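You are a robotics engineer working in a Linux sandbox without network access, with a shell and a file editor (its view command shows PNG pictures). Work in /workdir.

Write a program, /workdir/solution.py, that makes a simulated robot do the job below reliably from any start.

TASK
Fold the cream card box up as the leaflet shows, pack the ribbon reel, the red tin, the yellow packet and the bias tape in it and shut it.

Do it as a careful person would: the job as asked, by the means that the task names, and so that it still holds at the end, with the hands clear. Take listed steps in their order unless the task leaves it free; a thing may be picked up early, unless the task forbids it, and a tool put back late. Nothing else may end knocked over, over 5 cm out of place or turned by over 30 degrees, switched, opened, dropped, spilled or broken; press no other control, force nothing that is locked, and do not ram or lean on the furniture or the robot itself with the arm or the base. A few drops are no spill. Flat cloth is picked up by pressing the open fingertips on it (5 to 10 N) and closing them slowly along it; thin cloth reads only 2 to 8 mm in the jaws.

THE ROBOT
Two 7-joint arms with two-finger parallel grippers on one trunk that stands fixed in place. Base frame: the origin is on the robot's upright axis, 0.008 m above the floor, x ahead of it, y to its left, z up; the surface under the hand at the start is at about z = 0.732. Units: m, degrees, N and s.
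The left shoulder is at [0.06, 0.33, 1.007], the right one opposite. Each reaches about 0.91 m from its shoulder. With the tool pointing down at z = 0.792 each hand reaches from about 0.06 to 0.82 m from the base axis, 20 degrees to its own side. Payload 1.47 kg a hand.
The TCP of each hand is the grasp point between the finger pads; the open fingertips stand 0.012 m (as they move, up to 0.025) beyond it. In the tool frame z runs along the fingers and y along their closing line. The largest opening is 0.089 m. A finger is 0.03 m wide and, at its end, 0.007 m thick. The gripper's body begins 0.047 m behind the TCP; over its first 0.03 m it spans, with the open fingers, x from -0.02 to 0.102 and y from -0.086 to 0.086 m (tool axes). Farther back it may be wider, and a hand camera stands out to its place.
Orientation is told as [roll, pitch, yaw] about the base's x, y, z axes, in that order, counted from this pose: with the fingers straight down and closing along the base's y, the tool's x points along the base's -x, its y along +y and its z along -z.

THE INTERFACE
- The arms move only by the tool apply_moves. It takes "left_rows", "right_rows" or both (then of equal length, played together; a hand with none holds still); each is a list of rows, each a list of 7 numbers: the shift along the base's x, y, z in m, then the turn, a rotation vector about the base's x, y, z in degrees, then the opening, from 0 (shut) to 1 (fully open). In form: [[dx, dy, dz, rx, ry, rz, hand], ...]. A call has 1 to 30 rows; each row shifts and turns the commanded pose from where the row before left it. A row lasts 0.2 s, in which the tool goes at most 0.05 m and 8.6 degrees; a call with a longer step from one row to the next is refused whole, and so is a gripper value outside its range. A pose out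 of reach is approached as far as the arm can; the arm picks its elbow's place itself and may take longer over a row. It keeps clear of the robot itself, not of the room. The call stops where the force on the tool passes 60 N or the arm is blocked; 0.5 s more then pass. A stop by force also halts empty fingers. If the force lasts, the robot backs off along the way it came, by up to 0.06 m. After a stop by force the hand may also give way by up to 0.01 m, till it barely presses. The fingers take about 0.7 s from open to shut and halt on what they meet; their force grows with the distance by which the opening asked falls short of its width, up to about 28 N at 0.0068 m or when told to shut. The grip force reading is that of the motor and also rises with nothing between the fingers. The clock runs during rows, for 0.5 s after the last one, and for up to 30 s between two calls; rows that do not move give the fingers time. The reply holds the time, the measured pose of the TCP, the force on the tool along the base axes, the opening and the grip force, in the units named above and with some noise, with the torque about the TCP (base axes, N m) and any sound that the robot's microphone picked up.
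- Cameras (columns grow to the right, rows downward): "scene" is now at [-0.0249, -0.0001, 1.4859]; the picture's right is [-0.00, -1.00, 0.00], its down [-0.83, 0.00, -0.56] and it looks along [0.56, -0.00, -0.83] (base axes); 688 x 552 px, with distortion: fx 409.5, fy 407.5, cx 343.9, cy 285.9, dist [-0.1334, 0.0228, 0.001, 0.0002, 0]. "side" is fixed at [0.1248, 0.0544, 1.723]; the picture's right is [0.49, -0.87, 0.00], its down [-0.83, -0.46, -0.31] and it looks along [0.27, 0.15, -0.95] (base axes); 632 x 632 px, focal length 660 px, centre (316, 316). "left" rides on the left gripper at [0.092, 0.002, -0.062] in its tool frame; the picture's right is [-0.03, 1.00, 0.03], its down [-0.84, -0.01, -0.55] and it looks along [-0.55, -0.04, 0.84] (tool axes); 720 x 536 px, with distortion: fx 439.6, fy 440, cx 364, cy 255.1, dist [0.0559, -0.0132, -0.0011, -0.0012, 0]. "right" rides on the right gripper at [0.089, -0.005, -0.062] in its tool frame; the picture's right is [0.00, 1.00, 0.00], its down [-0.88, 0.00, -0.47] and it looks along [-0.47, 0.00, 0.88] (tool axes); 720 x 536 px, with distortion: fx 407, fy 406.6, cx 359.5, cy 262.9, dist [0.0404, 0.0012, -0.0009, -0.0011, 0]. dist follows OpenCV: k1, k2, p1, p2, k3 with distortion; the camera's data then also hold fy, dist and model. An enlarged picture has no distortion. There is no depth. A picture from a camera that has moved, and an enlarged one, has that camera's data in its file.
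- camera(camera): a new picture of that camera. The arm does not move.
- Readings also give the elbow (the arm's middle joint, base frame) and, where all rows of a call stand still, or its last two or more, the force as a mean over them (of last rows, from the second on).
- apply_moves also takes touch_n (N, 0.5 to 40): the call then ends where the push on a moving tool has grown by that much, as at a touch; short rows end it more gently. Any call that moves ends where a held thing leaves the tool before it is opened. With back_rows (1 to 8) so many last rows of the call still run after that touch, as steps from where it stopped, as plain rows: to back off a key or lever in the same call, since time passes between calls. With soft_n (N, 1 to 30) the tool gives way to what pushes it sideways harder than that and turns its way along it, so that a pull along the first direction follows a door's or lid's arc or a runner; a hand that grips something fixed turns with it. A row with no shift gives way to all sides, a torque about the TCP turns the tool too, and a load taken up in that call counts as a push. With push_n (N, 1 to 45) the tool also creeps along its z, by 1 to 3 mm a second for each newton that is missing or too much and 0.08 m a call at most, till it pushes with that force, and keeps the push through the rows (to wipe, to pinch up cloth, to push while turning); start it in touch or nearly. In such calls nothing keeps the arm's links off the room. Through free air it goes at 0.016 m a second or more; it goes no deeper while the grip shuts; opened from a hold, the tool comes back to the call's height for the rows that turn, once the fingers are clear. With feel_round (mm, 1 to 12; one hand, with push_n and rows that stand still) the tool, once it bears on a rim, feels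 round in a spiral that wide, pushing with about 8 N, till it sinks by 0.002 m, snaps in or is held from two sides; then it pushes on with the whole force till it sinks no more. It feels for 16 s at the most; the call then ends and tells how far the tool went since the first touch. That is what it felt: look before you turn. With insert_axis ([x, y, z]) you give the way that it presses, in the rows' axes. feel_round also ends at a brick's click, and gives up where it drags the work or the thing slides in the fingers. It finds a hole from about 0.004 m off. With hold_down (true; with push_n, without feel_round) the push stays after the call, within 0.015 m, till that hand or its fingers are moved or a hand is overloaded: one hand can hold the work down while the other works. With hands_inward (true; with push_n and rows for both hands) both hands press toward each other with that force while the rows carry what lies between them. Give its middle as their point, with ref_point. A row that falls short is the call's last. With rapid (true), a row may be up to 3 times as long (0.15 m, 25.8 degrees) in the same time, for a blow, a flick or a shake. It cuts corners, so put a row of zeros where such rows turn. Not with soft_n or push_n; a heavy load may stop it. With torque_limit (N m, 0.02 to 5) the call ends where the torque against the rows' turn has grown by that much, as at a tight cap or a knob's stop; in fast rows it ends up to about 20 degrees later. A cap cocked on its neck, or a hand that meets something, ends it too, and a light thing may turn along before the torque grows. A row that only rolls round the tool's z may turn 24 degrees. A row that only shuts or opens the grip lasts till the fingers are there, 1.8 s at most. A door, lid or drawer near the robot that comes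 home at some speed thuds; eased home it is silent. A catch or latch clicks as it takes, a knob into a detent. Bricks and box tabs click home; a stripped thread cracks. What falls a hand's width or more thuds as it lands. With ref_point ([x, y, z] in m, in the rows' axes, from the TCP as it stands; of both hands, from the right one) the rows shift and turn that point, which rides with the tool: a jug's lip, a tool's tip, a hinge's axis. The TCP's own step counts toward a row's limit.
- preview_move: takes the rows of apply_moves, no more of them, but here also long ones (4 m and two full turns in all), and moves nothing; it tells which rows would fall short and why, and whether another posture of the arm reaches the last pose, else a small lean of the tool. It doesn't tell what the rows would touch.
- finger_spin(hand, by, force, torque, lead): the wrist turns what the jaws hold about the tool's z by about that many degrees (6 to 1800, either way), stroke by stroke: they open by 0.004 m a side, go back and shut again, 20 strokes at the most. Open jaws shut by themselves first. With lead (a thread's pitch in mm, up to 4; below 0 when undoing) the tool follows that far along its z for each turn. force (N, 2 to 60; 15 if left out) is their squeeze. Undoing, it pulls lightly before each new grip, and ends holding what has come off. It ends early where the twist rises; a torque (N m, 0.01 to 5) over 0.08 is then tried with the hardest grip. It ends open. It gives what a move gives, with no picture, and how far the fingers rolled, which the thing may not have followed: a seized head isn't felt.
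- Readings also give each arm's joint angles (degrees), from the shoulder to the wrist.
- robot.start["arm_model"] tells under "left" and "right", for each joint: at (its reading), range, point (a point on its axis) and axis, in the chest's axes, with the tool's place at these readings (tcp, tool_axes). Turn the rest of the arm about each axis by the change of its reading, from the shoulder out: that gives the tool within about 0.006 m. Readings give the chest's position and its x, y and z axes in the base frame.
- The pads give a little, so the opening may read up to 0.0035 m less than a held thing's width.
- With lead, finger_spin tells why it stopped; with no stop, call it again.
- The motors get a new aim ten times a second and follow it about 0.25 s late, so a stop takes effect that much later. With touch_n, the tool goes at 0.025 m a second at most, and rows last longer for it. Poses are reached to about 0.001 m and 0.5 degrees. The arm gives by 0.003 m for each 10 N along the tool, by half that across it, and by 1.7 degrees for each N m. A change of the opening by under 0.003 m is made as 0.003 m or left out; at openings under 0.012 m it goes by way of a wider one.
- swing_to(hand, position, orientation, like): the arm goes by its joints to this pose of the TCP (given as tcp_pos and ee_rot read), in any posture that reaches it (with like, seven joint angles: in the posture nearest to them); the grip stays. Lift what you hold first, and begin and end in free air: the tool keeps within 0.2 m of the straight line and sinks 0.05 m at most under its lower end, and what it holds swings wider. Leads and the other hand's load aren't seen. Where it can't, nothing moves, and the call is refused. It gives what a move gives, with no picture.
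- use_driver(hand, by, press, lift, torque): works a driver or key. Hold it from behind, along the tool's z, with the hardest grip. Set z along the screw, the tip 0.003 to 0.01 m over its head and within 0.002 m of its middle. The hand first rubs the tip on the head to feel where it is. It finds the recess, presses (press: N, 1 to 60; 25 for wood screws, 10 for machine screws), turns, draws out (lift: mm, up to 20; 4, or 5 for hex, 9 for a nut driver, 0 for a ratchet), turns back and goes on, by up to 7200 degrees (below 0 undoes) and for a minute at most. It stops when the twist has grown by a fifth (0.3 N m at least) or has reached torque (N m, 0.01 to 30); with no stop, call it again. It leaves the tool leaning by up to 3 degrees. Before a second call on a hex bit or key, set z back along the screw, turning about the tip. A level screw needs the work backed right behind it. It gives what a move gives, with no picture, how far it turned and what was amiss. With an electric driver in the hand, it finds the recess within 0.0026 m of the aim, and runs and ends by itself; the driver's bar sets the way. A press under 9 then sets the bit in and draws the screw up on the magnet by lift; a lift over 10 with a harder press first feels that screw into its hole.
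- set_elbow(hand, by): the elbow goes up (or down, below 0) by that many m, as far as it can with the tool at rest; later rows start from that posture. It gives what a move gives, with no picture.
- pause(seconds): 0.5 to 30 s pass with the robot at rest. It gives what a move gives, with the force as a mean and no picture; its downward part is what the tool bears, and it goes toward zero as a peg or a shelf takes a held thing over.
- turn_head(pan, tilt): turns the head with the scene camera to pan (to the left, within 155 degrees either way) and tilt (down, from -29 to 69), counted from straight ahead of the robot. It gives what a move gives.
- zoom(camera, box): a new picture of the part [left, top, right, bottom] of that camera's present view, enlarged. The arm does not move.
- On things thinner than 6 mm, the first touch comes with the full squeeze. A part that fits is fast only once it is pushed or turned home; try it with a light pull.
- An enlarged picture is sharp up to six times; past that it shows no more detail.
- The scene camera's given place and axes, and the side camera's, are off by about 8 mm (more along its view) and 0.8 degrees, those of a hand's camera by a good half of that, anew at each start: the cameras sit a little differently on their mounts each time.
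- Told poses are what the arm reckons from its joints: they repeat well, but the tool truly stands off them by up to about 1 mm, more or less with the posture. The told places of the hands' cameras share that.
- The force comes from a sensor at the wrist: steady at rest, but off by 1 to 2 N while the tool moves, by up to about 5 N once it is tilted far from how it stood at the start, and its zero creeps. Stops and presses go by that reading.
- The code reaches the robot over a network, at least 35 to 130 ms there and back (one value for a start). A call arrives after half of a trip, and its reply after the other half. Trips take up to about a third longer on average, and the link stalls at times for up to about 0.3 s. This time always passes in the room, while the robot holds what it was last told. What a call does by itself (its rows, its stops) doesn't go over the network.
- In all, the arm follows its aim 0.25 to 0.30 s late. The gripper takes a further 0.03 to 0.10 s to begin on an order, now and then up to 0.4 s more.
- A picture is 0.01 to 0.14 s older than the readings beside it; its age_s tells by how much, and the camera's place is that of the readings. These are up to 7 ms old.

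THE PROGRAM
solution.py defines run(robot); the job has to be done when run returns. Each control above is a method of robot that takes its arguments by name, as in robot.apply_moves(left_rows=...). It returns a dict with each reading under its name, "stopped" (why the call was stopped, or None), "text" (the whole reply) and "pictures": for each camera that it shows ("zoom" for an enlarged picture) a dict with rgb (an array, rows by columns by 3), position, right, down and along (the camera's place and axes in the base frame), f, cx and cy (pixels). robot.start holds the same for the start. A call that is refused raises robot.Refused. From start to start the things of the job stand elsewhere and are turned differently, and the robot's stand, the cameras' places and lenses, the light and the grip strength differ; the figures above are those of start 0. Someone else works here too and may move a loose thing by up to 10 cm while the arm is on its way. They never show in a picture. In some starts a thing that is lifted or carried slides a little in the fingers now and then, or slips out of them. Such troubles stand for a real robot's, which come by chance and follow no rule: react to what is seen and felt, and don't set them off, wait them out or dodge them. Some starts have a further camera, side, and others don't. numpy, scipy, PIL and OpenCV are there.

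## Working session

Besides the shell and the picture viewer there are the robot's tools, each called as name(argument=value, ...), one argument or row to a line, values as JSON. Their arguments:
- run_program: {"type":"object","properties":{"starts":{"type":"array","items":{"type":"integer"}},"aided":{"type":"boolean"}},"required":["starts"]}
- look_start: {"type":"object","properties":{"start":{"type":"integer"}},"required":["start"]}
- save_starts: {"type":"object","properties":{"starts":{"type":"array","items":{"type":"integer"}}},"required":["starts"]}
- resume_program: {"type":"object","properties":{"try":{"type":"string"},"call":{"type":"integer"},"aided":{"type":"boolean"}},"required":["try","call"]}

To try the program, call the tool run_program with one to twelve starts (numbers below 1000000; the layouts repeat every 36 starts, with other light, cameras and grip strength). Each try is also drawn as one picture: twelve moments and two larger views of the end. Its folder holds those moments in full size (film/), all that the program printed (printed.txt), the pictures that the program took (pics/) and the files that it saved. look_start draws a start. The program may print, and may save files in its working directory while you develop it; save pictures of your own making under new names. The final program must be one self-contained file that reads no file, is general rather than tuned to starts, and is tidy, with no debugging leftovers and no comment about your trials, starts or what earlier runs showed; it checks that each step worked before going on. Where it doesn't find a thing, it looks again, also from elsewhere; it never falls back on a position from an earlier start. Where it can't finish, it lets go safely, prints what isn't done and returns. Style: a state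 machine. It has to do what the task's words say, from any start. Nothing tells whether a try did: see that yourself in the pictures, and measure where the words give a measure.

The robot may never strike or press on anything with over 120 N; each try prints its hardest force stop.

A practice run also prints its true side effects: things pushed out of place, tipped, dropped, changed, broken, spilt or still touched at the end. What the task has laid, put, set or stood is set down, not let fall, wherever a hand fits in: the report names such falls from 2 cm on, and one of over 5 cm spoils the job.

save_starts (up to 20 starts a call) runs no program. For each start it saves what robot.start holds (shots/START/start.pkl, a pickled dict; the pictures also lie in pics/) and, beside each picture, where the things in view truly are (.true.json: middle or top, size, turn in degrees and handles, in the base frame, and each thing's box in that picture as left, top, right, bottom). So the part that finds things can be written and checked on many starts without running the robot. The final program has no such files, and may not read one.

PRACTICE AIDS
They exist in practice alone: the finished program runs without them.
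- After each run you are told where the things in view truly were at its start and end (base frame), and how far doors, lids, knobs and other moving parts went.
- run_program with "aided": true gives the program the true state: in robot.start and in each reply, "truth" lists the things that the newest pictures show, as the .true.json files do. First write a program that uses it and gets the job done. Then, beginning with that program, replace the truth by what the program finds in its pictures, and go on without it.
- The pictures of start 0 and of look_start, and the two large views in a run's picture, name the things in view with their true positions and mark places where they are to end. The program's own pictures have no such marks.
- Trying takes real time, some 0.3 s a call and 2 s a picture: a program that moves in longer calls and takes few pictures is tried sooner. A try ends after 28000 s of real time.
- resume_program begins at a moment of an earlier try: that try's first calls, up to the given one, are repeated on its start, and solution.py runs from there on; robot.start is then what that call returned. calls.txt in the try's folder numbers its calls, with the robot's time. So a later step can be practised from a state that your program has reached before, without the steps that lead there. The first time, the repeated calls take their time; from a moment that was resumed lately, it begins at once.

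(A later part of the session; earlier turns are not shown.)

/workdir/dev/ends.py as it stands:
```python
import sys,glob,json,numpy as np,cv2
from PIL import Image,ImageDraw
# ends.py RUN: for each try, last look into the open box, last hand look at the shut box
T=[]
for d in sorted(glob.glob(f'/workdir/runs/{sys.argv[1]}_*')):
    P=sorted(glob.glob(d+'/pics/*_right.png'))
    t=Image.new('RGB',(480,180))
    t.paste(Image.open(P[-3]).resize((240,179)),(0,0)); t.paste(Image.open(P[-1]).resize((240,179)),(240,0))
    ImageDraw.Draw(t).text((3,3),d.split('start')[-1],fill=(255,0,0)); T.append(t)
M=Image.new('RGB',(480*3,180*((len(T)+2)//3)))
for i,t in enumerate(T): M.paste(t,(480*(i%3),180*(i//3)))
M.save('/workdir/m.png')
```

run_program(
  starts=[1144,1145,1146,1147,1148,1149,1150,1151,1152,1153,1154,1155],
)

```text
start 1144: the program ran to its end; ended at 862 s after 424 calls; force stops 0; side effects: none; picture: runs/169_start1144/film.png
truly, at the start (base frame, m): cream card box middle [0.602, 0.215, 0.739], turned -11.0 degrees; ribbon reel middle [0.366, -0.017, 0.748], turned -81.0 degrees; cream card box inside top [0.602, 0.216, 0.74], turned -11.0 degrees; red tin middle [0.468, -0.032, 0.746], turned -63.0 degrees; yellow packet middle [0.649, -0.203, 0.746], turned -12.0 degrees; bias tape middle [0.519, -0.153, 0.747], turned -174.0 degrees; cream card box left side middle [0.491, 0.236, 0.739], turned to -0.0 degrees (shut 90.0, open 0.0); cream card box left back ear middle [0.511, 0.342, 0.739], turned to 0.0 degrees (shut 90.0, open 0.0); cream card box left front ear middle [0.47, 0.131, 0.739], turned to -0.0 degrees (shut 90.0, open 0.0); cream card box back wall middle [0.622, 0.321, 0.739], turned to -0.0 degrees (shut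 90.0, open 0.0); cream card box left lid wing middle [0.542, 0.445, 0.739], turned to 0.0 degrees (shut 90.0, open 0.0); cream card box front wall middle [0.581, 0.108, 0.739], turned to -0.0 degrees (shut 90.0, open 0.0); cream card box wall top middle [0.575, 0.079, 0.739], turned to -0.0 degrees (shut 90.0, open 0.0); cream card box lid middle [0.642, 0.422, 0.739], turned to 0.0 degrees (shut 90.0, open 0.0); cream card box inner wall middle [0.57, 0.05, 0.739], turned to -0.0 degrees (shut 90.0, open 0.0); cream card box right side middle [0.713, 0.193, 0.739], turned to -0.0 degrees (shut 90.0, open 0.0)
truly, at the end (base frame, m): cream card box middle [0.481, 0.021, 0.739], turned 8.0 degrees; ribbon reel middle [0.506, 0.058, 0.751], turned -162.0 degrees; cream card box inside top [0.48, 0.023, 0.74], turned 8.0 degrees; red tin middle [0.441, 0.056, 0.749], turned -84.0 degrees; yellow packet middle [0.521, -0.006, 0.749], turned -81.0 degrees; bias tape middle [0.446, -0.012, 0.75], turned 99.0 degrees
truly, parts that move: cream card box left side turns from 90 (shut) to 0 (open) degrees: -0 at the start, -0 to 154.1 on the way, 90.4 at the end; cream card box left back ear turns from 90 (shut) to 0 (open) degrees: 0 at the start, -56.2 to 172 on the way, 89.5 at the end; cream card box left front ear turns from 90 (shut) to 0 (open) degrees: -0 at the start, -56.3 to 172 on the way, 89.6 at the end; cream card box back wall turns from 90 (shut) to 0 (open) degrees: -0 at the start, -0.1 to 90.6 on the way, 87.1 at the end; cream card box left lid wing turns from 90 (shut) to 0 (open) degrees: 0 at the start, 0 to 159.3 on the way, 94.2 at the end; cream card box front wall turns from 90 (shut) to 0 (open) degrees: -0 at the start, -0 to 90.6 on the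 way, 89.5 at the end; cream card box wall top turns from 90 (shut) to 0 (open) degrees: -0 at the start, -0.1 to 89.5 on the way, 87.3 at the end; cream card box lid turns from 90 (shut) to 0 (open) degrees: 0 at the start, 0 to 94 on the way, 94 at the end
Setback in folding up the lid's wings: the pad slips off the card's edge.
The box is folded, packed and shut.

start 1145: the program ran to its end; ended at 800 s after 393 calls; force stops 0; side effects: none; picture: runs/169_start1145/film.png
truly, at the start (base frame, m): cream card box middle [0.409, 0.264, 0.746], turned -11.0 degrees; ribbon reel middle [0.372, -0.101, 0.754], turned -133.0 degrees; cream card box inside top [0.409, 0.266, 0.748], turned -11.0 degrees; red tin middle [0.337, 0.011, 0.753], turned -45.0 degrees; yellow packet middle [0.539, -0.013, 0.753], turned 15.0 degrees; bias tape middle [0.529, -0.127, 0.754], turned -68.0 degrees; cream card box front wall middle [0.389, 0.157, 0.746], turned to -0.0 degrees (shut 90.0, open 0.0); cream card box wall top middle [0.383, 0.128, 0.746], turned to -0.0 degrees (shut 90.0, open 0.0); cream card box inner wall middle [0.378, 0.099, 0.746], turned to -0.0 degrees (shut 90.0, open 0.0); cream card box left front ear middle [0.278, 0.179, 0.746], turned to -0.0 degrees (shut 90.0, open 0.0); cream card box left side middle [0.298, 0.285, 0.746], turned to -0.0 degrees (shut 90.0, open 0.0); cream card box right front ear middle [0.5, 0.137, 0.746], turned to -0.0 degrees (shut 90.0, open 0.0); cream card box right side middle [0.52, 0.243, 0.746], turned to -0.0 degrees (shut 90.0, open 0.0); cream card box back wall middle [0.429, 0.37, 0.746], turned to -0.0 degrees (shut 90.0, open 0.0); cream card box left back ear middle [0.318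, 0.39, 0.746], turned to 0.0 degrees (shut 90.0, open 0.0); cream card box right back ear middle [0.54, 0.349, 0.746], turned to 0.0 degrees (shut 90.0, open 0.0)
truly, at the end (base frame, m): cream card box middle [0.474, 0.039, 0.746], turned 15.0 degrees; ribbon reel middle [0.494, 0.079, 0.757], turned -155.0 degrees; cream card box inside top [0.473, 0.041, 0.748], turned 15.0 degrees; red tin middle [0.429, 0.069, 0.756], turned -75.0 degrees; yellow packet middle [0.519, 0.018, 0.756], turned -75.0 degrees; bias tape middle [0.442, 0.004, 0.757], turned -75.0 degrees
truly, parts that move: cream card box front wall turns from 90 (shut) to 0 (open) degrees: -0 at the start, -0 to 90.6 on the way, 89.5 at the end; cream card box wall top turns from 90 (shut) to 0 (open) degrees: -0 at the start, -0 to 87.1 on the way, 84.5 at the end; cream card box inner wall turns from 90 (shut) to 0 (open) degrees: -0 at the start, -0 to 117.4 on the way, 94.7 at the end; cream card box left front ear turns from 90 (shut) to 0 (open) degrees: -0 at the start, -33.6 to 172 on the way, 89.6 at the end; cream card box left side turns from 90 (shut) to 0 (open) degrees: -0 at the start, -0 to 148.1 on the way, 89.5 at the end; cream card box right front ear turns from 90 (shut) to 0 (open) degrees: -0 at the start, -40.1 to 170.8 on the way, 89.6 at the end; cream card box right side turns from 90 (shut) to 0 (open) degrees: -0 at the start, -0 to 149.8 on the way, 89.5 at the end; cream card box back wall turns from 90 (shut) to 0 (open) degrees: -0 at the start, -0.1 to 90.5 on the way, 87.2 at the end
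Setback in packing the items: the ribbon reel is not in the fingers.
The box is folded, packed and shut.

start 1146: the program ran to its end; ended at 785 s after 372 calls; force stops 0; side effects: none; picture: runs/169_start1146/film.png
truly, at the start (base frame, m): cream card box middle [0.515, 0.163, 0.738], turned 31.0 degrees; ribbon reel middle [0.65, -0.173, 0.746], turned 179.0 degrees; cream card box inside top [0.514, 0.164, 0.739], turned 31.0 degrees; red tin middle [0.511, -0.152, 0.745], turned 54.0 degrees; yellow packet middle [0.583, -0.066, 0.745], turned -35.0 degrees; bias tape middle [0.725, -0.116, 0.745], turned -21.0 degrees; cream card box left back ear middle [0.363, 0.195, 0.738], turned to 0.0 degrees (shut 90.0, open 0.0); cream card box back wall middle [0.459, 0.255, 0.738], turned to -0.0 degrees (shut 90.0, open 0.0); cream card box left side middle [0.419, 0.103, 0.738], turned to -0.0 degrees (shut 90.0, open 0.0); cream card box left lid wing middle [0.316, 0.292, 0.738], turned to 0.0 degrees (shut 90.0, open 0.0); cream card box lid middle [0.405, 0.343, 0.738], turned to 0.0 degrees (shut 90.0, open 0.0); cream card box left front ear middle [0.475, 0.012, 0.738], turned to -0.0 degrees (shut 90.0, open 0.0); cream card box right back ear middle [0.555, 0.313, 0.738], turned to 0.0 degrees (shut 90.0, open 0.0); cream card box right side middle [0.612, 0.222, 0.738], turned to -0.0 degrees (shut 90.0, open 0.0); cream card box front wall middle [0.572, 0.07, 0.738], turned to -0.0 degrees (shut 90.0, open 0.0); cream card box right lid wing middle [0.49, 0.399, 0.738], turned to 0.0 degrees (shut 90.0, open 0.0)
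truly, at the end (base frame, m): cream card box middle [0.456, 0.038, 0.738], turned 10.0 degrees; ribbon reel middle [0.482, 0.075, 0.749], turned 175.0 degrees; cream card box inside top [0.456, 0.039, 0.739], turned 10.0 degrees; red tin middle [0.417, 0.07, 0.748], turned 50.0 degrees; yellow packet middle [0.499, 0.013, 0.748], turned -79.0 degrees; bias tape middle [0.423, 0.004, 0.748], turned -80.0 degrees
truly, parts that move: cream card box left back ear turns from 90 (shut) to 0 (open) degrees: 0 at the start, -27.9 to 172 on the way, 89.4 at the end; cream card box back wall turns from 90 (shut) to 0 (open) degrees: -0 at the start, -0.1 to 90.5 on the way, 87.1 at the end; cream card box left side turns from 90 (shut) to 0 (open) degrees: -0 at the start, -0 to 146.8 on the way, 89.4 at the end; cream card box left lid wing turns from 90 (shut) to 0 (open) degrees: 0 at the start, 0 to 153.1 on the way, 90.9 at the end; cream card box lid turns from 90 (shut) to 0 (open) degrees: 0 at the start, 0 to 93.1 on the way, 93.1 at the end; cream card box left front ear turns from 90 (shut) to 0 (open) degrees: -0 at the start, -27.9 to 170.6 on the way, 89.6 at the end; cream card box right back ear turns from 90 (shut) to 0 (open) degrees: 0 at the start, -32.1 to 172 on the way, 89.4 at the end; cream card box right side turns from 90 (shut) to 0 (open) degrees: -0 at the start, -0 to 147.9 on the way, 89.4 at the end
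The box is folded, packed and shut.

start 1147: the program ran to its end; ended at 710 s after 336 calls; force stops 0; side effects: none; picture: runs/169_start1147/film.png
truly, at the start (base frame, m): cream card box middle [0.474, 0.109, 0.739], turned 11.0 degrees; ribbon reel middle [0.457, -0.121, 0.748], turned 83.0 degrees; cream card box inside top [0.474, 0.111, 0.741], turned 11.0 degrees; red tin middle [0.577, -0.229, 0.747], turned -110.0 degrees; yellow packet middle [0.48, -0.236, 0.747], turned -163.0 degrees; bias tape middle [0.345, -0.244, 0.747], turned -7.0 degrees; cream card box right side middle [0.585, 0.132, 0.739], turned to -0.0 degrees (shut 90.0, open 0.0); cream card box front wall middle [0.496, 0.003, 0.739], turned to -0.0 degrees (shut 90.0, open 0.0); cream card box right front ear middle [0.606, 0.026, 0.739], turned to -0.0 degrees (shut 90.0, open 0.0); cream card box wall top middle [0.501, -0.026, 0.739], turned to -0.0 degrees (shut 90.0, open 0.0); cream card box inner wall middle [0.507, -0.055, 0.739], turned to -0.0 degrees (shut 90.0, open 0.0); cream card box back wall middle [0.453, 0.215, 0.739], turned to -0.0 degrees (shut 90.0, open 0.0); cream card box left side middle [0.363, 0.087, 0.739], turned to -0.0 degrees (shut 90.0, open 0.0); cream card box right back ear middle [0.564, 0.237, 0.739], turned to 0.0 degrees (shut 90.0, open 0.0); cream card box left front ear middle [0.385, -0.018, 0.739], turned to -0.0 degrees (shut 90.0, open 0.0); leaflet middle [0.785, 0.117, 0.87], turned -94.0 degrees
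truly, at the end (base frame, m): cream card box middle [0.446, 0.039, 0.739], turned 5.0 degrees; ribbon reel middle [0.474, 0.073, 0.751], turned 60.0 degrees; cream card box inside top [0.446, 0.041, 0.741], turned 5.0 degrees; red tin middle [0.407, 0.074, 0.75], turned -120.0 degrees; yellow packet middle [0.484, 0.011, 0.75], turned 95.0 degrees; bias tape middle [0.406, 0.011, 0.75], turned -86.0 degrees; cream card box left back ear middle [0.382, 0.113, 0.766], turned to 89.6 degrees (shut 90.0, open 0.0)
truly, parts that move: cream card box right side turns from 90 (shut) to 0 (open) degrees: -0 at the start, -0 to 148.4 on the way, 90 at the end; cream card box front wall turns from 90 (shut) to 0 (open) degrees: -0 at the start, -0 to 90.6 on the way, 89.5 at the end; cream card box right front ear turns from 90 (shut) to 0 (open) degrees: -0 at the start, -34.4 to 172 on the way, 89.6 at the end; cream card box wall top turns from 90 (shut) to 0 (open) degrees: -0 at the start, -0 to 87.2 on the way, 84.2 at the end; cream card box inner wall turns from 90 (shut) to 0 (open) degrees: -0 at the start, -0 to 131.6 on the way, 95 at the end; cream card box back wall turns from 90 (shut) to 0 (open) degrees: -0 at the start, -0.1 to 90.5 on the way, 87.1 at the end; cream card box left side turns from 90 (shut) to 0 (open) degrees: -0 at the start, -0 to 146.9 on the way, 89.4 at the end; cream card box right back ear turns from 90 (shut) to 0 (open) degrees: 0 at the start, -34.3 to 172 on the way, 89.6 at the end
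The box is folded, packed and shut.

start 1148: the program ran to its end; ended at 802 s after 402 calls; force stops 0; side effects: none; picture: runs/169_start1148/film.png
truly, at the start (base frame, m): cream card box middle [0.481, 0.097, 0.741], turned 9.0 degrees; ribbon reel middle [0.625, -0.047, 0.749], turned -126.0 degrees; cream card box inside top [0.48, 0.099, 0.742], turned 9.0 degrees; red tin middle [0.541, -0.151, 0.748], turned 27.0 degrees; yellow packet middle [0.776, -0.068, 0.748], turned 22.0 degrees; bias tape middle [0.633, -0.142, 0.749], turned -101.0 degrees; cream card box back wall middle [0.464, 0.204, 0.741], turned to -0.0 degrees (shut 90.0, open 0.0); cream card box left side middle [0.369, 0.08, 0.741], turned to -0.0 degrees (shut 90.0, open 0.0); cream card box left back ear middle [0.353, 0.187, 0.741], turned to 0.0 degrees (shut 90.0, open 0.0); cream card box inner wall middle [0.506, -0.068, 0.741], turned to -0.0 degrees (shut 90.0, open 0.0); cream card box right side middle [0.593, 0.114, 0.741], turned to -0.0 degrees (shut 90.0, open 0.0); cream card box right back ear middle [0.576, 0.221, 0.741], turned to 0.0 degrees (shut 90.0, open 0.0); cream card box lid middle [0.449, 0.306, 0.741], turned to 0.0 degrees (shut 90.0, open 0.0); cream card box front wall middle [0.497, -0.01, 0.741], turned to -0.0 degrees (shut 90.0, open 0.0); cream card box left lid wing middle [0.347, 0.294, 0.741], turned to 0.0 degrees (shut 90.0, open 0.0); cream card box left front ear middle [0.385, -0.026, 0.741], turned to -0.0 degrees (shut 90.0, open 0.0)
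truly, at the end (base frame, m): cream card box middle [0.471, 0.028, 0.741], turned 10.0 degrees; ribbon reel middle [0.497, 0.067, 0.752], turned -130.0 degrees; cream card box inside top [0.471, 0.03, 0.742], turned 10.0 degrees; red tin middle [0.43, 0.062, 0.751], turned 21.0 degrees; yellow packet middle [0.513, 0.005, 0.751], turned -80.0 degrees; bias tape middle [0.442, 0.0, 0.752], turned -80.0 degrees
truly, parts that move: cream card box back wall turns from 90 (shut) to 0 (open) degrees: -0 at the start, -0.1 to 90.5 on the way, 87.2 at the end; cream card box left side turns from 90 (shut) to 0 (open) degrees: -0 at the start, -0 to 149.3 on the way, 89.5 at the end; cream card box left back ear turns from 90 (shut) to 0 (open) degrees: 0 at the start, -38.4 to 172 on the way, 89.4 at the end; cream card box inner wall turns from 90 (shut) to 0 (open) degrees: -0 at the start, -0 to 128.7 on the way, 94.2 at the end; cream card box right side turns from 90 (shut) to 0 (open) degrees: -0 at the start, -0 to 150.4 on the way, 89.9 at the end; cream card box right back ear turns from 90 (shut) to 0 (open) degrees: 0 at the start, -42.6 to 172 on the way, 89.4 at the end; cream card box lid turns from 90 (shut) to 0 (open) degrees: 0 at the start, 0 to 93.6 on the way, 93.6 at the end; cream card box front wall turns from 90 (shut) to 0 (open) degrees: -0 at the start, -0 to 90.6 on the way, 89.5 at the end
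Setback in packing the items: the move was stopped: stopped in row 13 (right hand): the held thing left the tool; the commanded pose is now the measured one.
The box is folded, packed and shut.

start 1149: the program ran to its end; ended at 808 s after 384 calls; force stops 0; side effects: none; picture: runs/169_start1149/film.png
truly, at the start (base frame, m): cream card box middle [0.653, 0.178, 0.734], turned -24.0 degrees; ribbon reel middle [0.5, 0.004, 0.742], turned 54.0 degrees; cream card box inside top [0.654, 0.18, 0.735], turned -24.0 degrees; red tin middle [0.431, 0.065, 0.741], turned 66.0 degrees; yellow packet middle [0.413, -0.068, 0.74], turned -68.0 degrees; bias tape middle [0.624, -0.162, 0.741], turned 37.0 degrees; cream card box inner wall middle [0.586, 0.025, 0.734], turned to -0.0 degrees (shut 90.0, open 0.0); cream card box wall top middle [0.598, 0.052, 0.734], turned to -0.0 degrees (shut 90.0, open 0.0); cream card box left front ear middle [0.506, 0.125, 0.734], turned to -0.0 degrees (shut 90.0, open 0.0); cream card box front wall middle [0.61, 0.079, 0.734], turned to -0.0 degrees (shut 90.0, open 0.0); cream card box left side middle [0.55, 0.224, 0.734], turned to -0.0 degrees (shut 90.0, open 0.0); cream card box right front ear middle [0.713, 0.034, 0.734], turned to -0.0 degrees (shut 90.0, open 0.0); cream card box left back ear middle [0.593, 0.322, 0.734], turned to 0.0 degrees (shut 90.0, open 0.0); leaflet middle [0.897, -0.133, 0.865], turned -137.0 degrees; cream card box back wall middle [0.697, 0.277, 0.734], turned to -0.0 degrees (shut 90.0, open 0.0)
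truly, at the end (base frame, m): cream card box middle [0.493, -0.041, 0.734], turned -5.0 degrees; ribbon reel middle [0.526, -0.012, 0.745], turned 35.0 degrees; cream card box inside top [0.493, -0.039, 0.735], turned -5.0 degrees; red tin middle [0.46, -0.001, 0.744], turned 2.0 degrees; yellow packet middle [0.528, -0.076, 0.743], turned -95.0 degrees; bias tape middle [0.451, -0.066, 0.744], turned -94.0 degrees
truly, parts that move: cream card box inner wall turns from 90 (shut) to 0 (open) degrees: -0 at the start, -0 to 131.9 on the way, 97.7 at the end; cream card box wall top turns from 90 (shut) to 0 (open) degrees: -0 at the start, -0 to 84.8 on the way, 81.4 at the end; cream card box left front ear turns from 90 (shut) to 0 (open) degrees: -0 at the start, -27.7 to 171.7 on the way, 89.6 at the end; cream card box front wall turns from 90 (shut) to 0 (open) degrees: -0 at the start, -0 to 90.6 on the way, 89.5 at the end; cream card box left side turns from 90 (shut) to 0 (open) degrees: -0 at the start, -0 to 146.2 on the way, 89.8 at the end; cream card box right front ear turns from 90 (shut) to 0 (open) degrees: -0 at the start, -27.9 to 172 on the way, 89.6 at the end; cream card box left back ear turns from 90 (shut) to 0 (open) degrees: 0 at the start, -27.6 to 172 on the way, 91.4 at the end; cream card box back wall turns from 90 (shut) to 0 (open) degrees: -0 at the start, -0.1 to 90.8 on the way, 87.3 at the end
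The box is folded, packed and shut.

start 1150: the program ran to its end; ended at 678 s after 313 calls; force stops 0; side effects: none; picture: runs/169_start1150/film.png
truly, at the start (base frame, m): cream card box middle [0.413, 0.151, 0.733], turned 13.0 degrees; ribbon reel middle [0.53, -0.082, 0.742], turned -133.0 degrees; cream card box inside top [0.413, 0.153, 0.734], turned 13.0 degrees; red tin middle [0.357, -0.206, 0.74], turned -50.0 degrees; yellow packet middle [0.478, -0.18, 0.74], turned -26.0 degrees; bias tape middle [0.282, -0.149, 0.741], turned 116.0 degrees; cream card box back wall middle [0.389, 0.257, 0.733], turned to -0.0 degrees (shut 90.0, open 0.0); cream card box right side middle [0.523, 0.176, 0.733], turned to -0.0 degrees (shut 90.0, open 0.0); cream card box right back ear middle [0.5, 0.281, 0.733], turned to 0.0 degrees (shut 90.0, open 0.0); cream card box left side middle [0.303, 0.126, 0.733], turned to -0.0 degrees (shut 90.0, open 0.0); cream card box left back ear middle [0.279, 0.231, 0.733], turned to 0.0 degrees (shut 90.0, open 0.0); cream card box front wall middle [0.437, 0.046, 0.733], turned to -0.0 degrees (shut 90.0, open 0.0); cream card box lid middle [0.367, 0.357, 0.733], turned to 0.0 degrees (shut 90.0, open 0.0); cream card box right front ear middle [0.547, 0.071, 0.733], turned to -0.0 degrees (shut 90.0, open 0.0); cream card box wall top middle [0.443, 0.016, 0.733], turned to -0.0 degrees (shut 90.0, open 0.0); cream card box left front ear middle [0.326, 0.021, 0.733], turned to -0.0 degrees (shut 90.0, open 0.0)
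truly, at the end (base frame, m): cream card box middle [0.459, 0.05, 0.733], turned 15.0 degrees; ribbon reel middle [0.482, 0.089, 0.745], turned -147.0 degrees; cream card box inside top [0.459, 0.052, 0.734], turned 15.0 degrees; red tin middle [0.416, 0.079, 0.743], turned -65.0 degrees; yellow packet middle [0.505, 0.029, 0.743], turned -74.0 degrees; bias tape middle [0.43, 0.014, 0.744], turned 106.0 degrees
truly, parts that move: cream card box back wall turns from 90 (shut) to 0 (open) degrees: -0 at the start, -0.1 to 90.5 on the way, 87.1 at the end; cream card box right side turns from 90 (shut) to 0 (open) degrees: -0 at the start, -0 to 149.8 on the way, 89.4 at the end; cream card box right back ear turns from 90 (shut) to 0 (open) degrees: 0 at the start, -40.3 to 172 on the way, 89.4 at the end; cream card box left side turns from 90 (shut) to 0 (open) degrees: -0 at the start, -0 to 147 on the way, 89.4 at the end; cream card box left back ear turns from 90 (shut) to 0 (open) degrees: 0 at the start, -28.3 to 172 on the way, 89.4 at the end; cream card box front wall turns from 90 (shut) to 0 (open) degrees: -0 at the start, -0 to 90.6 on the way, 89.5 at the end; cream card box lid turns from 90 (shut) to 0 (open) degrees: 0 at the start, 0 to 93 on the way, 93 at the end; cream card box right front ear turns from 90 (shut) to 0 (open) degrees: -0 at the start, -40.4 to 172 on the way, 89.6 at the end
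The box is folded, packed and shut.

start 1151: the program ran to its end; ended at 794 s after 374 calls; force stops 0; side effects: notion hooks broken; picture: runs/169_start1151/film.png
truly, at the start (base frame, m): cream card box middle [0.605, 0.188, 0.75], turned -12.0 degrees; ribbon reel middle [0.367, -0.092, 0.758], turned -85.0 degrees; cream card box inside top [0.605, 0.19, 0.751], turned -12.0 degrees; red tin middle [0.554, -0.087, 0.757], turned 169.0 degrees; yellow packet middle [0.549, -0.228, 0.757], turned 15.0 degrees; bias tape middle [0.388, 0.013, 0.757], turned -119.0 degrees; cream card box left side middle [0.494, 0.211, 0.75], turned to -0.0 degrees (shut 90.0, open 0.0); cream card box left back ear middle [0.515, 0.316, 0.75], turned to 0.0 degrees (shut 90.0, open 0.0); cream card box left front ear middle [0.473, 0.106, 0.75], turned to -0.0 degrees (shut 90.0, open 0.0); cream card box inner wall middle [0.571, 0.024, 0.75], turned to -0.0 degrees (shut 90.0, open 0.0); cream card box wall top middle [0.577, 0.053, 0.75], turned to -0.0 degrees (shut 90.0, open 0.0); cream card box back wall middle [0.626, 0.294, 0.75], turned to -0.0 degrees (shut 90.0, open 0.0); cream card box left lid wing middle [0.547, 0.419, 0.75], turned to 0.0 degrees (shut 90.0, open 0.0); cream card box front wall middle [0.583, 0.082, 0.75], turned to -0.0 degrees (shut 90.0, open 0.0); cream card box right front ear middle [0.694, 0.06, 0.75], turned to -0.0 degrees (shut 90.0, open 0.0); cream card box lid middle [0.647, 0.395, 0.75], turned to -0.0 degrees (shut 90.0, open 0.0)
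truly, at the end (base frame, m): cream card box middle [0.506, -0.02, 0.75], turned 5.0 degrees; ribbon reel middle [0.536, 0.017, 0.761], turned -154.0 degrees; cream card box inside top [0.506, -0.018, 0.751], turned 5.0 degrees; red tin middle [0.467, 0.018, 0.76], turned 142.0 degrees; yellow packet middle [0.546, -0.045, 0.76], turned -85.0 degrees; bias tape middle [0.469, -0.047, 0.76], turned -85.0 degrees
truly, parts that move: cream card box left side turns from 90 (shut) to 0 (open) degrees: -0 at the start, -0 to 146.8 on the way, 89.4 at the end; cream card box left back ear turns from 90 (shut) to 0 (open) degrees: 0 at the start, -27.9 to 172 on the way, 90.2 at the end; cream card box left front ear turns from 90 (shut) to 0 (open) degrees: -0 at the start, -27.9 to 172 on the way, 89.6 at the end; cream card box inner wall turns from 90 (shut) to 0 (open) degrees: -0 at the start, -0 to 108.1 on the way, 92.3 at the end; cream card box wall top turns from 90 (shut) to 0 (open) degrees: -0 at the start, -0 to 90 on the way, 86.9 at the end; cream card box back wall turns from 90 (shut) to 0 (open) degrees: -0 at the start, -0.1 to 90.5 on the way, 87.2 at the end; cream card box left lid wing turns from 90 (shut) to 0 (open) degrees: 0 at the start, 0 to 154.8 on the way, 91.7 at the end; cream card box front wall turns from 90 (shut) to 0 (open) degrees: -0 at the start, -0 to 90.5 on the way, 89.5 at the end
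The box is folded, packed and shut.

start 1152: the program ran to its end; ended at 827 s after 400 calls; force stops 0; side effects: none; picture: runs/169_start1152/film.png
truly, at the start (base frame, m): cream card box middle [0.425, 0.212, 0.734], turned 13.0 degrees; ribbon reel middle [0.315, 0.028, 0.741], turned 18.0 degrees; cream card box inside top [0.425, 0.214, 0.735], turned 13.0 degrees; red tin middle [0.535, -0.102, 0.741], turned 76.0 degrees; yellow packet middle [0.322, -0.1, 0.741], turned 95.0 degrees; bias tape middle [0.414, -0.05, 0.741], turned 48.0 degrees; cream card box back wall middle [0.401, 0.318, 0.734], turned to -0.0 degrees (shut 90.0, open 0.0); cream card box right back ear middle [0.512, 0.342, 0.734], turned to 0.0 degrees (shut 90.0, open 0.0); cream card box right side middle [0.536, 0.237, 0.734], turned to -0.0 degrees (shut 90.0, open 0.0); cream card box lid middle [0.378, 0.418, 0.734], turned to 0.0 degrees (shut 90.0, open 0.0); cream card box left back ear middle [0.291, 0.292, 0.734], turned to 0.0 degrees (shut 90.0, open 0.0); cream card box right lid wing middle [0.478, 0.444, 0.734], turned to 0.0 degrees (shut 90.0, open 0.0); cream card box left side middle [0.315, 0.187, 0.734], turned to -0.0 degrees (shut 90.0, open 0.0); cream card box front wall middle [0.449, 0.107, 0.734], turned to -0.0 degrees (shut 90.0, open 0.0); cream card box right front ear middle [0.559, 0.132, 0.734], turned to -0.0 degrees (shut 90.0, open 0.0); cream card box wall top middle [0.456, 0.077, 0.734], turned to -0.0 degrees (shut 90.0, open 0.0)
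truly, at the end (base frame, m): cream card box middle [0.442, 0.041, 0.734], turned 6.0 degrees; ribbon reel middle [0.468, 0.075, 0.744], turned -40.0 degrees; cream card box inside top [0.442, 0.042, 0.735], turned 6.0 degrees; red tin middle [0.402, 0.075, 0.744], turned 51.0 degrees; yellow packet middle [0.481, 0.014, 0.744], turned 95.0 degrees; bias tape middle [0.405, 0.01, 0.744], turned 96.0 degrees
truly, parts that move: cream card box back wall turns from 90 (shut) to 0 (open) degrees: -0 at the start, -0.1 to 90.6 on the way, 87 at the end; cream card box right back ear turns from 90 (shut) to 0 (open) degrees: 0 at the start, -42.6 to 172 on the way, 89.5 at the end; cream card box right side turns from 90 (shut) to 0 (open) degrees: -0 at the start, -0 to 150.4 on the way, 90.3 at the end; cream card box lid turns from 90 (shut) to 0 (open) degrees: 0 at the start, 0 to 93.1 on the way, 93.1 at the end; cream card box left back ear turns from 90 (shut) to 0 (open) degrees: 0 at the start, -34.6 to 172 on the way, 89.4 at the end; cream card box right lid wing turns from 90 (shut) to 0 (open) degrees: 0 at the start, 0 to 155.2 on the way, 90.6 at the end; cream card box left side turns from 90 (shut) to 0 (open) degrees: -0 at the start, -0 to 148.4 on the way, 89.4 at the end; cream card box front wall turns from 90 (shut) to 0 (open) degrees: -0 at the start, -0 to 90.7 on the way, 89.6 at the end
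Setback in packing the items: the yellow packet is not in the fingers.
The box is folded, packed and shut.

start 1153: the program ran to its end; ended at 786 s after 393 calls; force stops 0; side effects: none; picture: runs/169_start1153/film.png
truly, at the start (base frame, m): cream card box middle [0.367, 0.105, 0.736], turned -10.0 degrees; ribbon reel middle [0.571, 0.061, 0.744], turned 15.0 degrees; cream card box inside top [0.367, 0.107, 0.737], turned -10.0 degrees; red tin middle [0.493, -0.163, 0.743], turned 102.0 degrees; yellow packet middle [0.285, -0.112, 0.742], turned -165.0 degrees; bias tape middle [0.363, -0.152, 0.743], turned -47.0 degrees; cream card box back wall middle [0.385, 0.212, 0.736], turned to -0.0 degrees (shut 90.0, open 0.0); cream card box right back ear middle [0.497, 0.192, 0.736], turned to 0.0 degrees (shut 90.0, open 0.0); cream card box lid middle [0.403, 0.313, 0.736], turned to 0.0 degrees (shut 90.0, open 0.0); cream card box right lid wing middle [0.504, 0.299, 0.736], turned to 0.0 degrees (shut 90.0, open 0.0); cream card box left back ear middle [0.274, 0.23, 0.736], turned to 0.0 degrees (shut 90.0, open 0.0); cream card box right side middle [0.479, 0.086, 0.736], turned to -0.0 degrees (shut 90.0, open 0.0); cream card box left lid wing middle [0.302, 0.334, 0.736], turned to 0.0 degrees (shut 90.0, open 0.0); cream card box right front ear middle [0.46, -0.02, 0.736], turned to -0.0 degrees (shut 90.0, open 0.0); cream card box left side middle [0.256, 0.124, 0.736], turned to -0.0 degrees (shut 90.0, open 0.0); cream card box inner wall middle [0.339, -0.06, 0.736], turned to -0.0 degrees (shut 90.0, open 0.0)
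truly, at the end (base frame, m): cream card box middle [0.441, 0.04, 0.736], turned 5.0 degrees; ribbon reel middle [0.467, 0.075, 0.747], turned -26.0 degrees; cream card box inside top [0.441, 0.042, 0.737], turned 5.0 degrees; red tin middle [0.4, 0.076, 0.746], turned 91.0 degrees; yellow packet middle [0.48, 0.013, 0.745], turned -85.0 degrees; bias tape middle [0.405, 0.011, 0.746], turned -85.0 degrees
truly, parts that move: cream card box back wall turns from 90 (shut) to 0 (open) degrees: -0 at the start, -0.1 to 90.5 on the way, 87 at the end; cream card box right back ear turns from 90 (shut) to 0 (open) degrees: 0 at the start, -51.1 to 171.8 on the way, 89.5 at the end; cream card box lid turns from 90 (shut) to 0 (open) degrees: 0 at the start, 0 to 93.3 on the way, 93.3 at the end; cream card box right lid wing turns from 90 (shut) to 0 (open) degrees: 0 at the start, 0 to 154 on the way, 90.5 at the end; cream card box left back ear turns from 90 (shut) to 0 (open) degrees: 0 at the start, -42.4 to 171.8 on the way, 89.5 at the end; cream card box right side turns from 90 (shut) to 0 (open) degrees: -0 at the start, -0 to 152.6 on the way, 91.1 at the end; cream card box left lid wing turns from 90 (shut) to 0 (open) degrees: 0 at the start, 0 to 158.2 on the way, 93 at the end; cream card box right front ear turns from 90 (shut) to 0 (open) degrees: -0 at the start, -51.1 to 171.7 on the way, 89.6 at the end
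Setback in packing the items: the ribbon reel is not in the fingers.
The box is folded, packed and shut.

start 1154: the program ran to its end; ended at 707 s after 336 calls; force stops 0; side effects: none; picture: runs/169_start1154/film.png
truly, at the start (base frame, m): cream card box middle [0.477, 0.15, 0.741], turned -21.0 degrees; ribbon reel middle [0.411, -0.101, 0.75], turned -56.0 degrees; cream card box inside top [0.478, 0.152, 0.743], turned -21.0 degrees; red tin middle [0.637, -0.136, 0.749], turned -115.0 degrees; yellow packet middle [0.664, -0.063, 0.748], turned -173.0 degrees; bias tape middle [0.553, -0.077, 0.749], turned -84.0 degrees; cream card box left side middle [0.371, 0.19, 0.741], turned to -0.0 degrees (shut 90.0, open 0.0); cream card box left back ear middle [0.409, 0.291, 0.741], turned to 0.0 degrees (shut 90.0, open 0.0); cream card box back wall middle [0.515, 0.251, 0.741], turned to -0.0 degrees (shut 90.0, open 0.0); cream card box left front ear middle [0.333, 0.09, 0.741], turned to -0.0 degrees (shut 90.0, open 0.0); cream card box front wall middle [0.439, 0.049, 0.741], turned to -0.0 degrees (shut 90.0, open 0.0); cream card box left lid wing middle [0.457, 0.387, 0.741], turned to 0.0 degrees (shut 90.0, open 0.0); cream card box wall top middle [0.428, 0.021, 0.741], turned to -0.0 degrees (shut 90.0, open 0.0); cream card box lid middle [0.552, 0.348, 0.741], turned to 0.0 degrees (shut 90.0, open 0.0); cream card box right side middle [0.583, 0.11, 0.741], turned to -0.0 degrees (shut 90.0, open 0.0); cream card box right back ear middle [0.621, 0.211, 0.741], turned to 0.0 degrees (shut 90.0, open 0.0)
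truly, at the end (base frame, m): cream card box middle [0.41, 0.055, 0.741], turned 0.0 degrees; ribbon reel middle [0.443, 0.087, 0.753], turned -85.0 degrees; cream card box inside top [0.41, 0.057, 0.743], turned 0.0 degrees; red tin middle [0.376, 0.093, 0.752], turned -129.0 degrees; yellow packet middle [0.448, 0.023, 0.751], turned 91.0 degrees; bias tape middle [0.373, 0.028, 0.752], turned -89.0 degrees; cream card box left back ear middle [0.353, 0.133, 0.768], turned to 89.5 degrees (shut 90.0, open 0.0); cream card box back wall middle [0.41, 0.138, 0.768], turned to 87.7 degrees (shut 90.0, open 0.0)
truly, parts that move: cream card box left side turns from 90 (shut) to 0 (open) degrees: -0 at the start, -0 to 150.4 on the way, 90.1 at the end; cream card box left back ear turns from 90 (shut) to 0 (open) degrees: 0 at the start, -42.8 to 171.8 on the way, 89.5 at the end; cream card box back wall turns from 90 (shut) to 0 (open) degrees: -0 at the start, -0.1 to 90.5 on the way, 87.7 at the end; cream card box left front ear turns from 90 (shut) to 0 (open) degrees: -0 at the start, -42.8 to 172 on the way, 89.6 at the end; cream card box front wall turns from 90 (shut) to 0 (open) degrees: -0 at the start, -0 to 90.7 on the way, 89.5 at the end; cream card box left lid wing turns from 90 (shut) to 0 (open) degrees: 0 at the start, 0 to 156.7 on the way, 92.3 at the end; cream card box wall top turns from 90 (shut) to 0 (open) degrees: -0 at the start, -0 to 84.1 on the way, 81 at the end; cream card box lid turns from 90 (shut) to 0 (open) degrees: 0 at the start, 0 to 93.1 on the way, 93.1 at the end
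The box is folded, packed and shut.

start 1155: the program ran to its end; ended at 808 s after 378 calls; force stops 0; side effects: none; picture: runs/169_start1155/film.png
truly, at the start (base frame, m): cream card box middle [0.369, 0.229, 0.733], turned -16.0 degrees; ribbon reel middle [0.29, -0.122, 0.741], turned 103.0 degrees; cream card box inside top [0.37, 0.23, 0.734], turned -16.0 degrees; red tin middle [0.473, -0.182, 0.74], turned -79.0 degrees; yellow packet middle [0.356, -0.061, 0.74], turned 173.0 degrees; bias tape middle [0.263, -0.006, 0.74], turned 80.0 degrees; cream card box right side middle [0.478, 0.196, 0.733], turned to -0.0 degrees (shut 90.0, open 0.0); cream card box front wall middle [0.338, 0.125, 0.733], turned to -0.0 degrees (shut 90.0, open 0.0); cream card box right front ear middle [0.447, 0.093, 0.733], turned to -0.0 degrees (shut 90.0, open 0.0); cream card box back wall middle [0.4, 0.332, 0.733], turned to -0.0 degrees (shut 90.0, open 0.0); cream card box right back ear middle [0.508, 0.3, 0.733], turned to 0.0 degrees (shut 90.0, open 0.0); cream card box wall top middle [0.33, 0.096, 0.733], turned to -0.0 degrees (shut 90.0, open 0.0); cream card box inner wall middle [0.321, 0.068, 0.733], turned to -0.0 degrees (shut 90.0, open 0.0); cream card box left side middle [0.261, 0.261, 0.733], turned to -0.0 degrees (shut 90.0, open 0.0); cream card box left front ear middle [0.23, 0.158, 0.733], turned to -0.0 degrees (shut 90.0, open 0.0); cream card box left back ear middle [0.291, 0.364, 0.733], turned to 0.0 degrees (shut 90.0, open 0.0)
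truly, at the end (base frame, m): cream card box middle [0.486, 0.029, 0.733], turned 15.0 degrees; ribbon reel middle [0.505, 0.065, 0.744], turned 78.0 degrees; cream card box inside top [0.485, 0.03, 0.734], turned 15.0 degrees; red tin middle [0.442, 0.057, 0.743], turned -80.0 degrees; yellow packet middle [0.53, 0.01, 0.743], turned 105.0 degrees; bias tape middle [0.456, -0.006, 0.743], turned 105.0 degrees
truly, parts that move: cream card box right side turns from 90 (shut) to 0 (open) degrees: -0 at the start, -0 to 148.2 on the way, 90 at the end; cream card box front wall turns from 90 (shut) to 0 (open) degrees: -0 at the start, -0 to 90.6 on the way, 89.5 at the end; cream card box right front ear turns from 90 (shut) to 0 (open) degrees: -0 at the start, -33.5 to 172 on the way, 89.6 at the end; cream card box back wall turns from 90 (shut) to 0 (open) degrees: -0 at the start, -0.1 to 90.5 on the way, 87.2 at the end; cream card box right back ear turns from 90 (shut) to 0 (open) degrees: 0 at the start, -33.4 to 171.8 on the way, 89.5 at the end; cream card box wall top turns from 90 (shut) to 0 (open) degrees: -0 at the start, -0.3 to 86.3 on the way, 83 at the end; cream card box inner wall turns from 90 (shut) to 0 (open) degrees: -0 at the start, -0 to 133.4 on the way, 96.2 at the end; cream card box left side turns from 90 (shut) to 0 (open) degrees: -0 at the start, -0 to 148.7 on the way, 90 at the end
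Setback in packing the items: the move was stopped: stopped in row 10 (right hand): the held thing left the tool; the commanded pose is now the measured one.
The box is folded, packed and shut.
```

```bash
cd /workdir && python3 dev/ends.py 169; cat runs/169_start1151/calls.txt | sed -n '1,70p' | tr '\n' ';'; echo; cat runs/169_start1151/calls.txt | sed -n '280,380p' | tr '\n' ';'; echo; cat dev/trace.py
```

```text
1 4.7 s swing_to;2 9.4 s swing_to;3 9.5 s camera;4 9.6 s zoom;5 9.9 s camera;6 10.0 s zoom;7 13.4 s apply_moves;8 14.8 s apply_moves;9 16.9 s apply_moves;10 18.2 s apply_moves;11 20.4 s apply_moves;12 22.1 s swing_to;13 26.6 s apply_moves;14 26.7 s camera;15 32.3 s apply_moves;16 32.4 s camera;17 37.7 s apply_moves;18 38.5 s apply_moves;19 38.5 s camera;20 42.0 s apply_moves;21 43.7 s swing_to;22 46.1 s apply_moves;23 46.9 s apply_moves;24 46.9 s camera;25 48.8 s apply_moves;26 50.0 s apply_moves;27 50.1 s camera;28 53.2 s apply_moves;29 55.8 s apply_moves;30 59.0 s apply_moves;31 61.3 s apply_moves;32 62.9 s apply_moves;33 64.3 s apply_moves;34 65.1 s swing_to;35 69.6 s apply_moves;36 70.4 s apply_moves;37 70.5 s camera;38 71.9 s apply_moves;39 73.2 s apply_moves;40 73.2 s camera;41 76.3 s apply_moves;42 78.5 s apply_moves;43 82.1 s apply_moves;44 84.5 s apply_moves;45 86.2 s apply_moves;46 87.5 s apply_moves;47 94.2 s apply_moves;48 95.0 s apply_moves;49 95.8 s apply_moves;50 99.0 s apply_moves;51 99.1 s camera;52 102.8 s apply_moves;53 104.6 s apply_moves;54 108.2 s apply_moves;55 110.0 s apply_moves;56 111.8 s apply_moves;57 113.6 s apply_moves;58 115.0 s apply_moves;59 116.5 s apply_moves;60 117.9 s apply_moves;61 120.1 s apply_moves;62 122.3 s apply_moves;63 123.9 s apply_moves;64 127.9 s apply_moves;65 127.9 s camera;66 132.0 s apply_moves;67 133.6 s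 apply_moves;68 133.7 s camera;69 136.0 s apply_moves;70 137.6 s apply_moves;
280 617.5 s apply_moves;281 617.6 s camera;282 620.8 s apply_moves;283 621.6 s apply_moves;284 621.9 s camera;285 624.1 s apply_moves;286 625.3 s apply_moves;287 625.4 s camera;288 627.1 s apply_moves;289 628.3 s apply_moves;290 628.4 s camera;291 630.3 s apply_moves;292 631.5 s apply_moves;293 631.6 s camera;294 634.9 s apply_moves;295 637.3 s apply_moves;296 641.1 s apply_moves;297 644.9 s apply_moves;298 646.5 s apply_moves;299 648.0 s apply_moves;300 649.8 s apply_moves;301 650.0 s camera;302 652.2 s apply_moves;303 653.0 s apply_moves;304 653.0 s camera;305 654.7 s apply_moves;306 656.0 s apply_moves;307 656.0 s camera;308 659.1 s apply_moves;309 661.3 s apply_moves;310 665.5 s apply_moves;311 669.3 s apply_moves;312 670.9 s apply_moves;313 672.3 s apply_moves;314 674.3 s apply_moves;315 674.4 s camera;316 678.4 s apply_moves;317 679.2 s apply_moves;318 679.2 s camera;319 681.1 s apply_moves;320 682.3 s apply_moves;321 682.4 s camera;322 685.7 s apply_moves;323 688.8 s apply_moves;324 689.5 s apply_moves;325 691.8 s apply_moves;326 694.0 s apply_moves;327 696.2 s apply_moves;328 700.4 s apply_moves;329 704.3 s apply_moves;330 705.9 s apply_moves;331 707.3 s apply_moves;332 708.9 s apply_moves;333 709.0 s camera;334 711.5 s apply_moves;335 712.4 s apply_moves;336 712.4 s camera;337 714.3 s apply_moves;338 715.5 s apply_moves;339 715.6 s camera;340 718.7 s apply_moves;341 721.1 s apply_moves;342 724.9 s apply_moves;343 728.8 s apply_moves;344 730.4 s apply_moves;345 731.9 s apply_moves;346 733.6 s apply_moves;347 733.7 s camera;348 735.5 s apply_moves;349 735.5 s camera;350 737.9 s apply_moves;351 739.1 s apply_moves;352 740.9 s apply_moves;353 742.1 s apply_moves;354 743.3 s apply_moves;355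 748.1 s apply_moves;356 749.3 s apply_moves;357 758.8 s apply_moves;358 760.8 s apply_moves;359 762.4 s apply_moves;360 763.8 s apply_moves;361 766.0 s apply_moves;362 768.2 s apply_moves;363 772.2 s apply_moves;364 775.6 s apply_moves;365 776.8 s apply_moves;366 780.0 s apply_moves;367 781.8 s apply_moves;368 782.8 s apply_moves;369 786.6 s apply_moves;370 788.4 s apply_moves;371 788.5 s camera;372 790.5 s swing_to;373 792.7 s apply_moves;374 794.3 s swing_to;


# ======== development tracing (not part of the final program)
import sys, pickle, traceback, time
np.set_printoptions(precision=1, suppress=True, linewidth=200)
_NAMES=dict(zip(['right side','left side','right front ear','left front ear','right back ear','left back ear','front wall','wall top','inner wall','back wall','lid','right lid wing','left lid wing','lid flap'],'Sr Sl EFr EFl EBr EBl F T I B L Wr Wl Fl'.split()))
_T={}; _prev={}; _V=[]; _job=[None]; _n=[0]
def _f(a,p=0): return ','.join('%.*f'%(p,x) for x in a)
_call=Arms.call
def _traced(self,control,**kw):
    r=_call(self,control,**kw); _n[0]+=1; job=_job[0]
    tr=r.get('truth') or []
    for t in tr if isinstance(tr,list) else tr['things']: _T[t['name']]=t
    st=[f for f in traceback.extract_stack()[:-1] if f.name not in('move','move_both','<listcomp>','play','view')]
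    o='%d %s:%d %s'%(_n[0],st[-1].name,st[-1].lineno,'' if control=='apply_moves' else control)
    for h in HANDS:
        if h+'_rows' in kw or control=='pause':
            p=self.pose(h); o+=' %s(%s) w%.1f F(%s)'%(h[0],_f(job.box.local(p.position+p.axes[:,2]*tip_length(p.opening)),1),p.opening,_f(job.force(h),1))
            if self.grip(h)>1 and 20<p.opening<85: o+=' g%.1f'%self.grip(h)
    for n,k in _NAMES.items():
        t=_T.get('cream card box '+n)
        if t and abs(t['now']-_prev.get(k,0))>FINE: o+=' %s=%.*f'%(k,FINE<1,t['now']); _prev[k]=t['now']
    t=_T.get('cream card box')
    if t:
        e=np.r_[job.box.local(1000*np.array(t['centre']))[:2],wrap(t['yaw']-job.box.yaw,180),t['tilt']]
        if abs(e-_prev.get('e',0)).max()>.9: o+=' box(%s)'%_f(e,1); _prev['e']=e
    for l in r['text'].split('\n'):
        if l.startswith(('stopped','heard')) or 'out of reach' in l: o+=' !touch' if 'as much as' in l else ' !!'+l[:140]
    print(o)
    for k,p in (r.get('pictures') or {}).items():
        _V.append(dict(n=_n[0],cam=kw['camera'],pic={**p,'rgb':cv2.imencode('.png',p['rgb'])[1]},truth=dict(_T),box=tuple(job.box),folds=dict(job.bench.folds),where=[f.name for f in st[-4:]]))
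    return r
Arms.call=_traced
def _spy(name,fmt):
    g=globals()[name]
    def w(*a,**k):
        r=g(*a,**k); print('  #',name,fmt(r)); return r
    globals()[name]=w
def _sb(r):
    t=_T.get('cream card box'); e=' err(%s)'%_f(np.r_[r.box.local(1000*np.array(t['centre']))[:2],wrap(t['yaw']-r.box.yaw,180)],1) if t else ''
    return '%s n%d share %.2f doubt %.1f%s'%(_f(r.box,1),len(r.match.points),r.match.share,r.doubt,e)
_spy('sight_box',_sb); _spy('calibrate',lambda r:_f([*r[0],r[1]],2)); _spy('choose_place',_f); _mf=measure_fold; _spy('measure_fold',lambda r:'%d'%r)
_cl=Bench.check_lid
def _check_lid(self):
    try: _cl(self)
    finally: print('  # lid',self.folds['back'],self.folds['lid'])
Bench.check_lid=_check_lid
_mi=Bench.measure_items
def _measure(self,view):
    seen=_mi(self,view); o=''
    for n in seen:
        it=self.items[n]; t=_T.get(n); o+=' %s(%s|%.0fx%.0f%s)'%(n.split()[1],_f(self.box.local(it.centre)[:2]),it.length,it.width,' e%.0f'%span(it.centre-1000*np.array(t['centre'])) if t else '')
    print('  # items',o); return seen
Bench.measure_items=_measure
def _fm(views,name,*a,_g=find_middle):
    r=_g(views,name,*a); b=_job[0].box; t=_T.get(name)
    print('  # middle',name,None if r is None else _f(b.local(r)),'true',t and (_f(b.local(1000*np.array(t['centre']))),t.get('tilt'))); return r
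find_middle=_fm
for _s in list(State)[:-1]:
    def _mk(name):
        g=getattr(Job,name)
        def w(self): print('==',name,'call',_n[0],'t',self.arms.readings['time_s']); _save(self,name); return g(self)
        return w
    setattr(Job,_s.name.lower(),_mk(_s.name.lower()))
_S={}
def _save(job,name):
    b=job.bench
    _S[_n[0]]=dict(state=name,box=tuple(map(float,b.box)),folds=dict(b.folds),items={n:(i.centre.tolist(),*map(float,i[2:])) for n,i in b.items.items()},cams={k:(c.mount.tolist(),None if c.white is None else c.white.tolist(),None if c.white is None else float(c.table_blue)) for k,c in b.cameras.items()},
        room=None if b.room is None else cv2.imencode('.png',(b.room>0).astype(np.uint8))[1].tobytes(),aim={h:[np.array(x).tolist() for x in p] for h,p in job.arms.aim.items()},seats={h:[np.array(x).tolist() for x in p] for h,p in job.seats.items()})
TRIED=(); RESUME=None; STOP=None; FINE=1.5
def run(robot):
    sys.stdout=open('log.txt','w',buffering=1)
    job=_job[0]=Job(robot); state=State.SURVEY
    if RESUME:
        R=min(RESUME,key=lambda R:sum(span(np.array(R['aim'][h][0])-job.arms.pose(h).position) for h in HANDS)); b=job.bench; state=State[R['state'].upper()]; b.box=Frame(*R['box']); b.folds=R['folds']; _n[0]=R['n']
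        b.items={n:Item(n,np.array(v[0]),*v[1:]) for n,v in R['items'].items()}
        for k,(m,w,t) in R['cams'].items():
            c=b.cameras[k]=Camera(1); c.mount=np.array(m); c.white=np.array(w,np.float32); c.table_blue=t
        b.room=WORKSPACE.distance(cv2.imdecode(np.frombuffer(R['room'],np.uint8),0)==0)
        b.from_obstacles=b.room*0+999
        job.placed={n for n,i in b.items.items() if state is State.PACK and b.in_box(i)}; job.tried=set(TRIED)
        P=lambda v:Pose(np.array(v[0]),v[1],np.array(v[2]),v[3])
        job.arms.aim={h:P(v) for h,v in R['aim'].items()}; job.seats={h:P(v) for h,v in R['seats'].items()}
    if STOP: setattr(Job,STOP,lambda self:State.DONE)
    job.state=state
    try: job.run()
    except Exception: traceback.print_exc(file=sys.stdout)
    print('END',' '.join('%s=%.0f'%(k,_T['cream card box '+n]['now']) for n,k in _NAMES.items() if 'cream card box '+n in _T))
    pickle.dump(dict(views=_V,states=_S),open('D.pkl','wb'))
def ONCE():
    def r(self,state): raise RuntimeError('no retry')
    Job.recover=r
def FAIL(name,times=1):
    g=getattr(Job,name); k=[0]
    def w(self,*a):
        k[0]+=1
        if k[0]<=times: raise Setback('forced')
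        return g(self,*a)
    setattr(Job,name,w)
```

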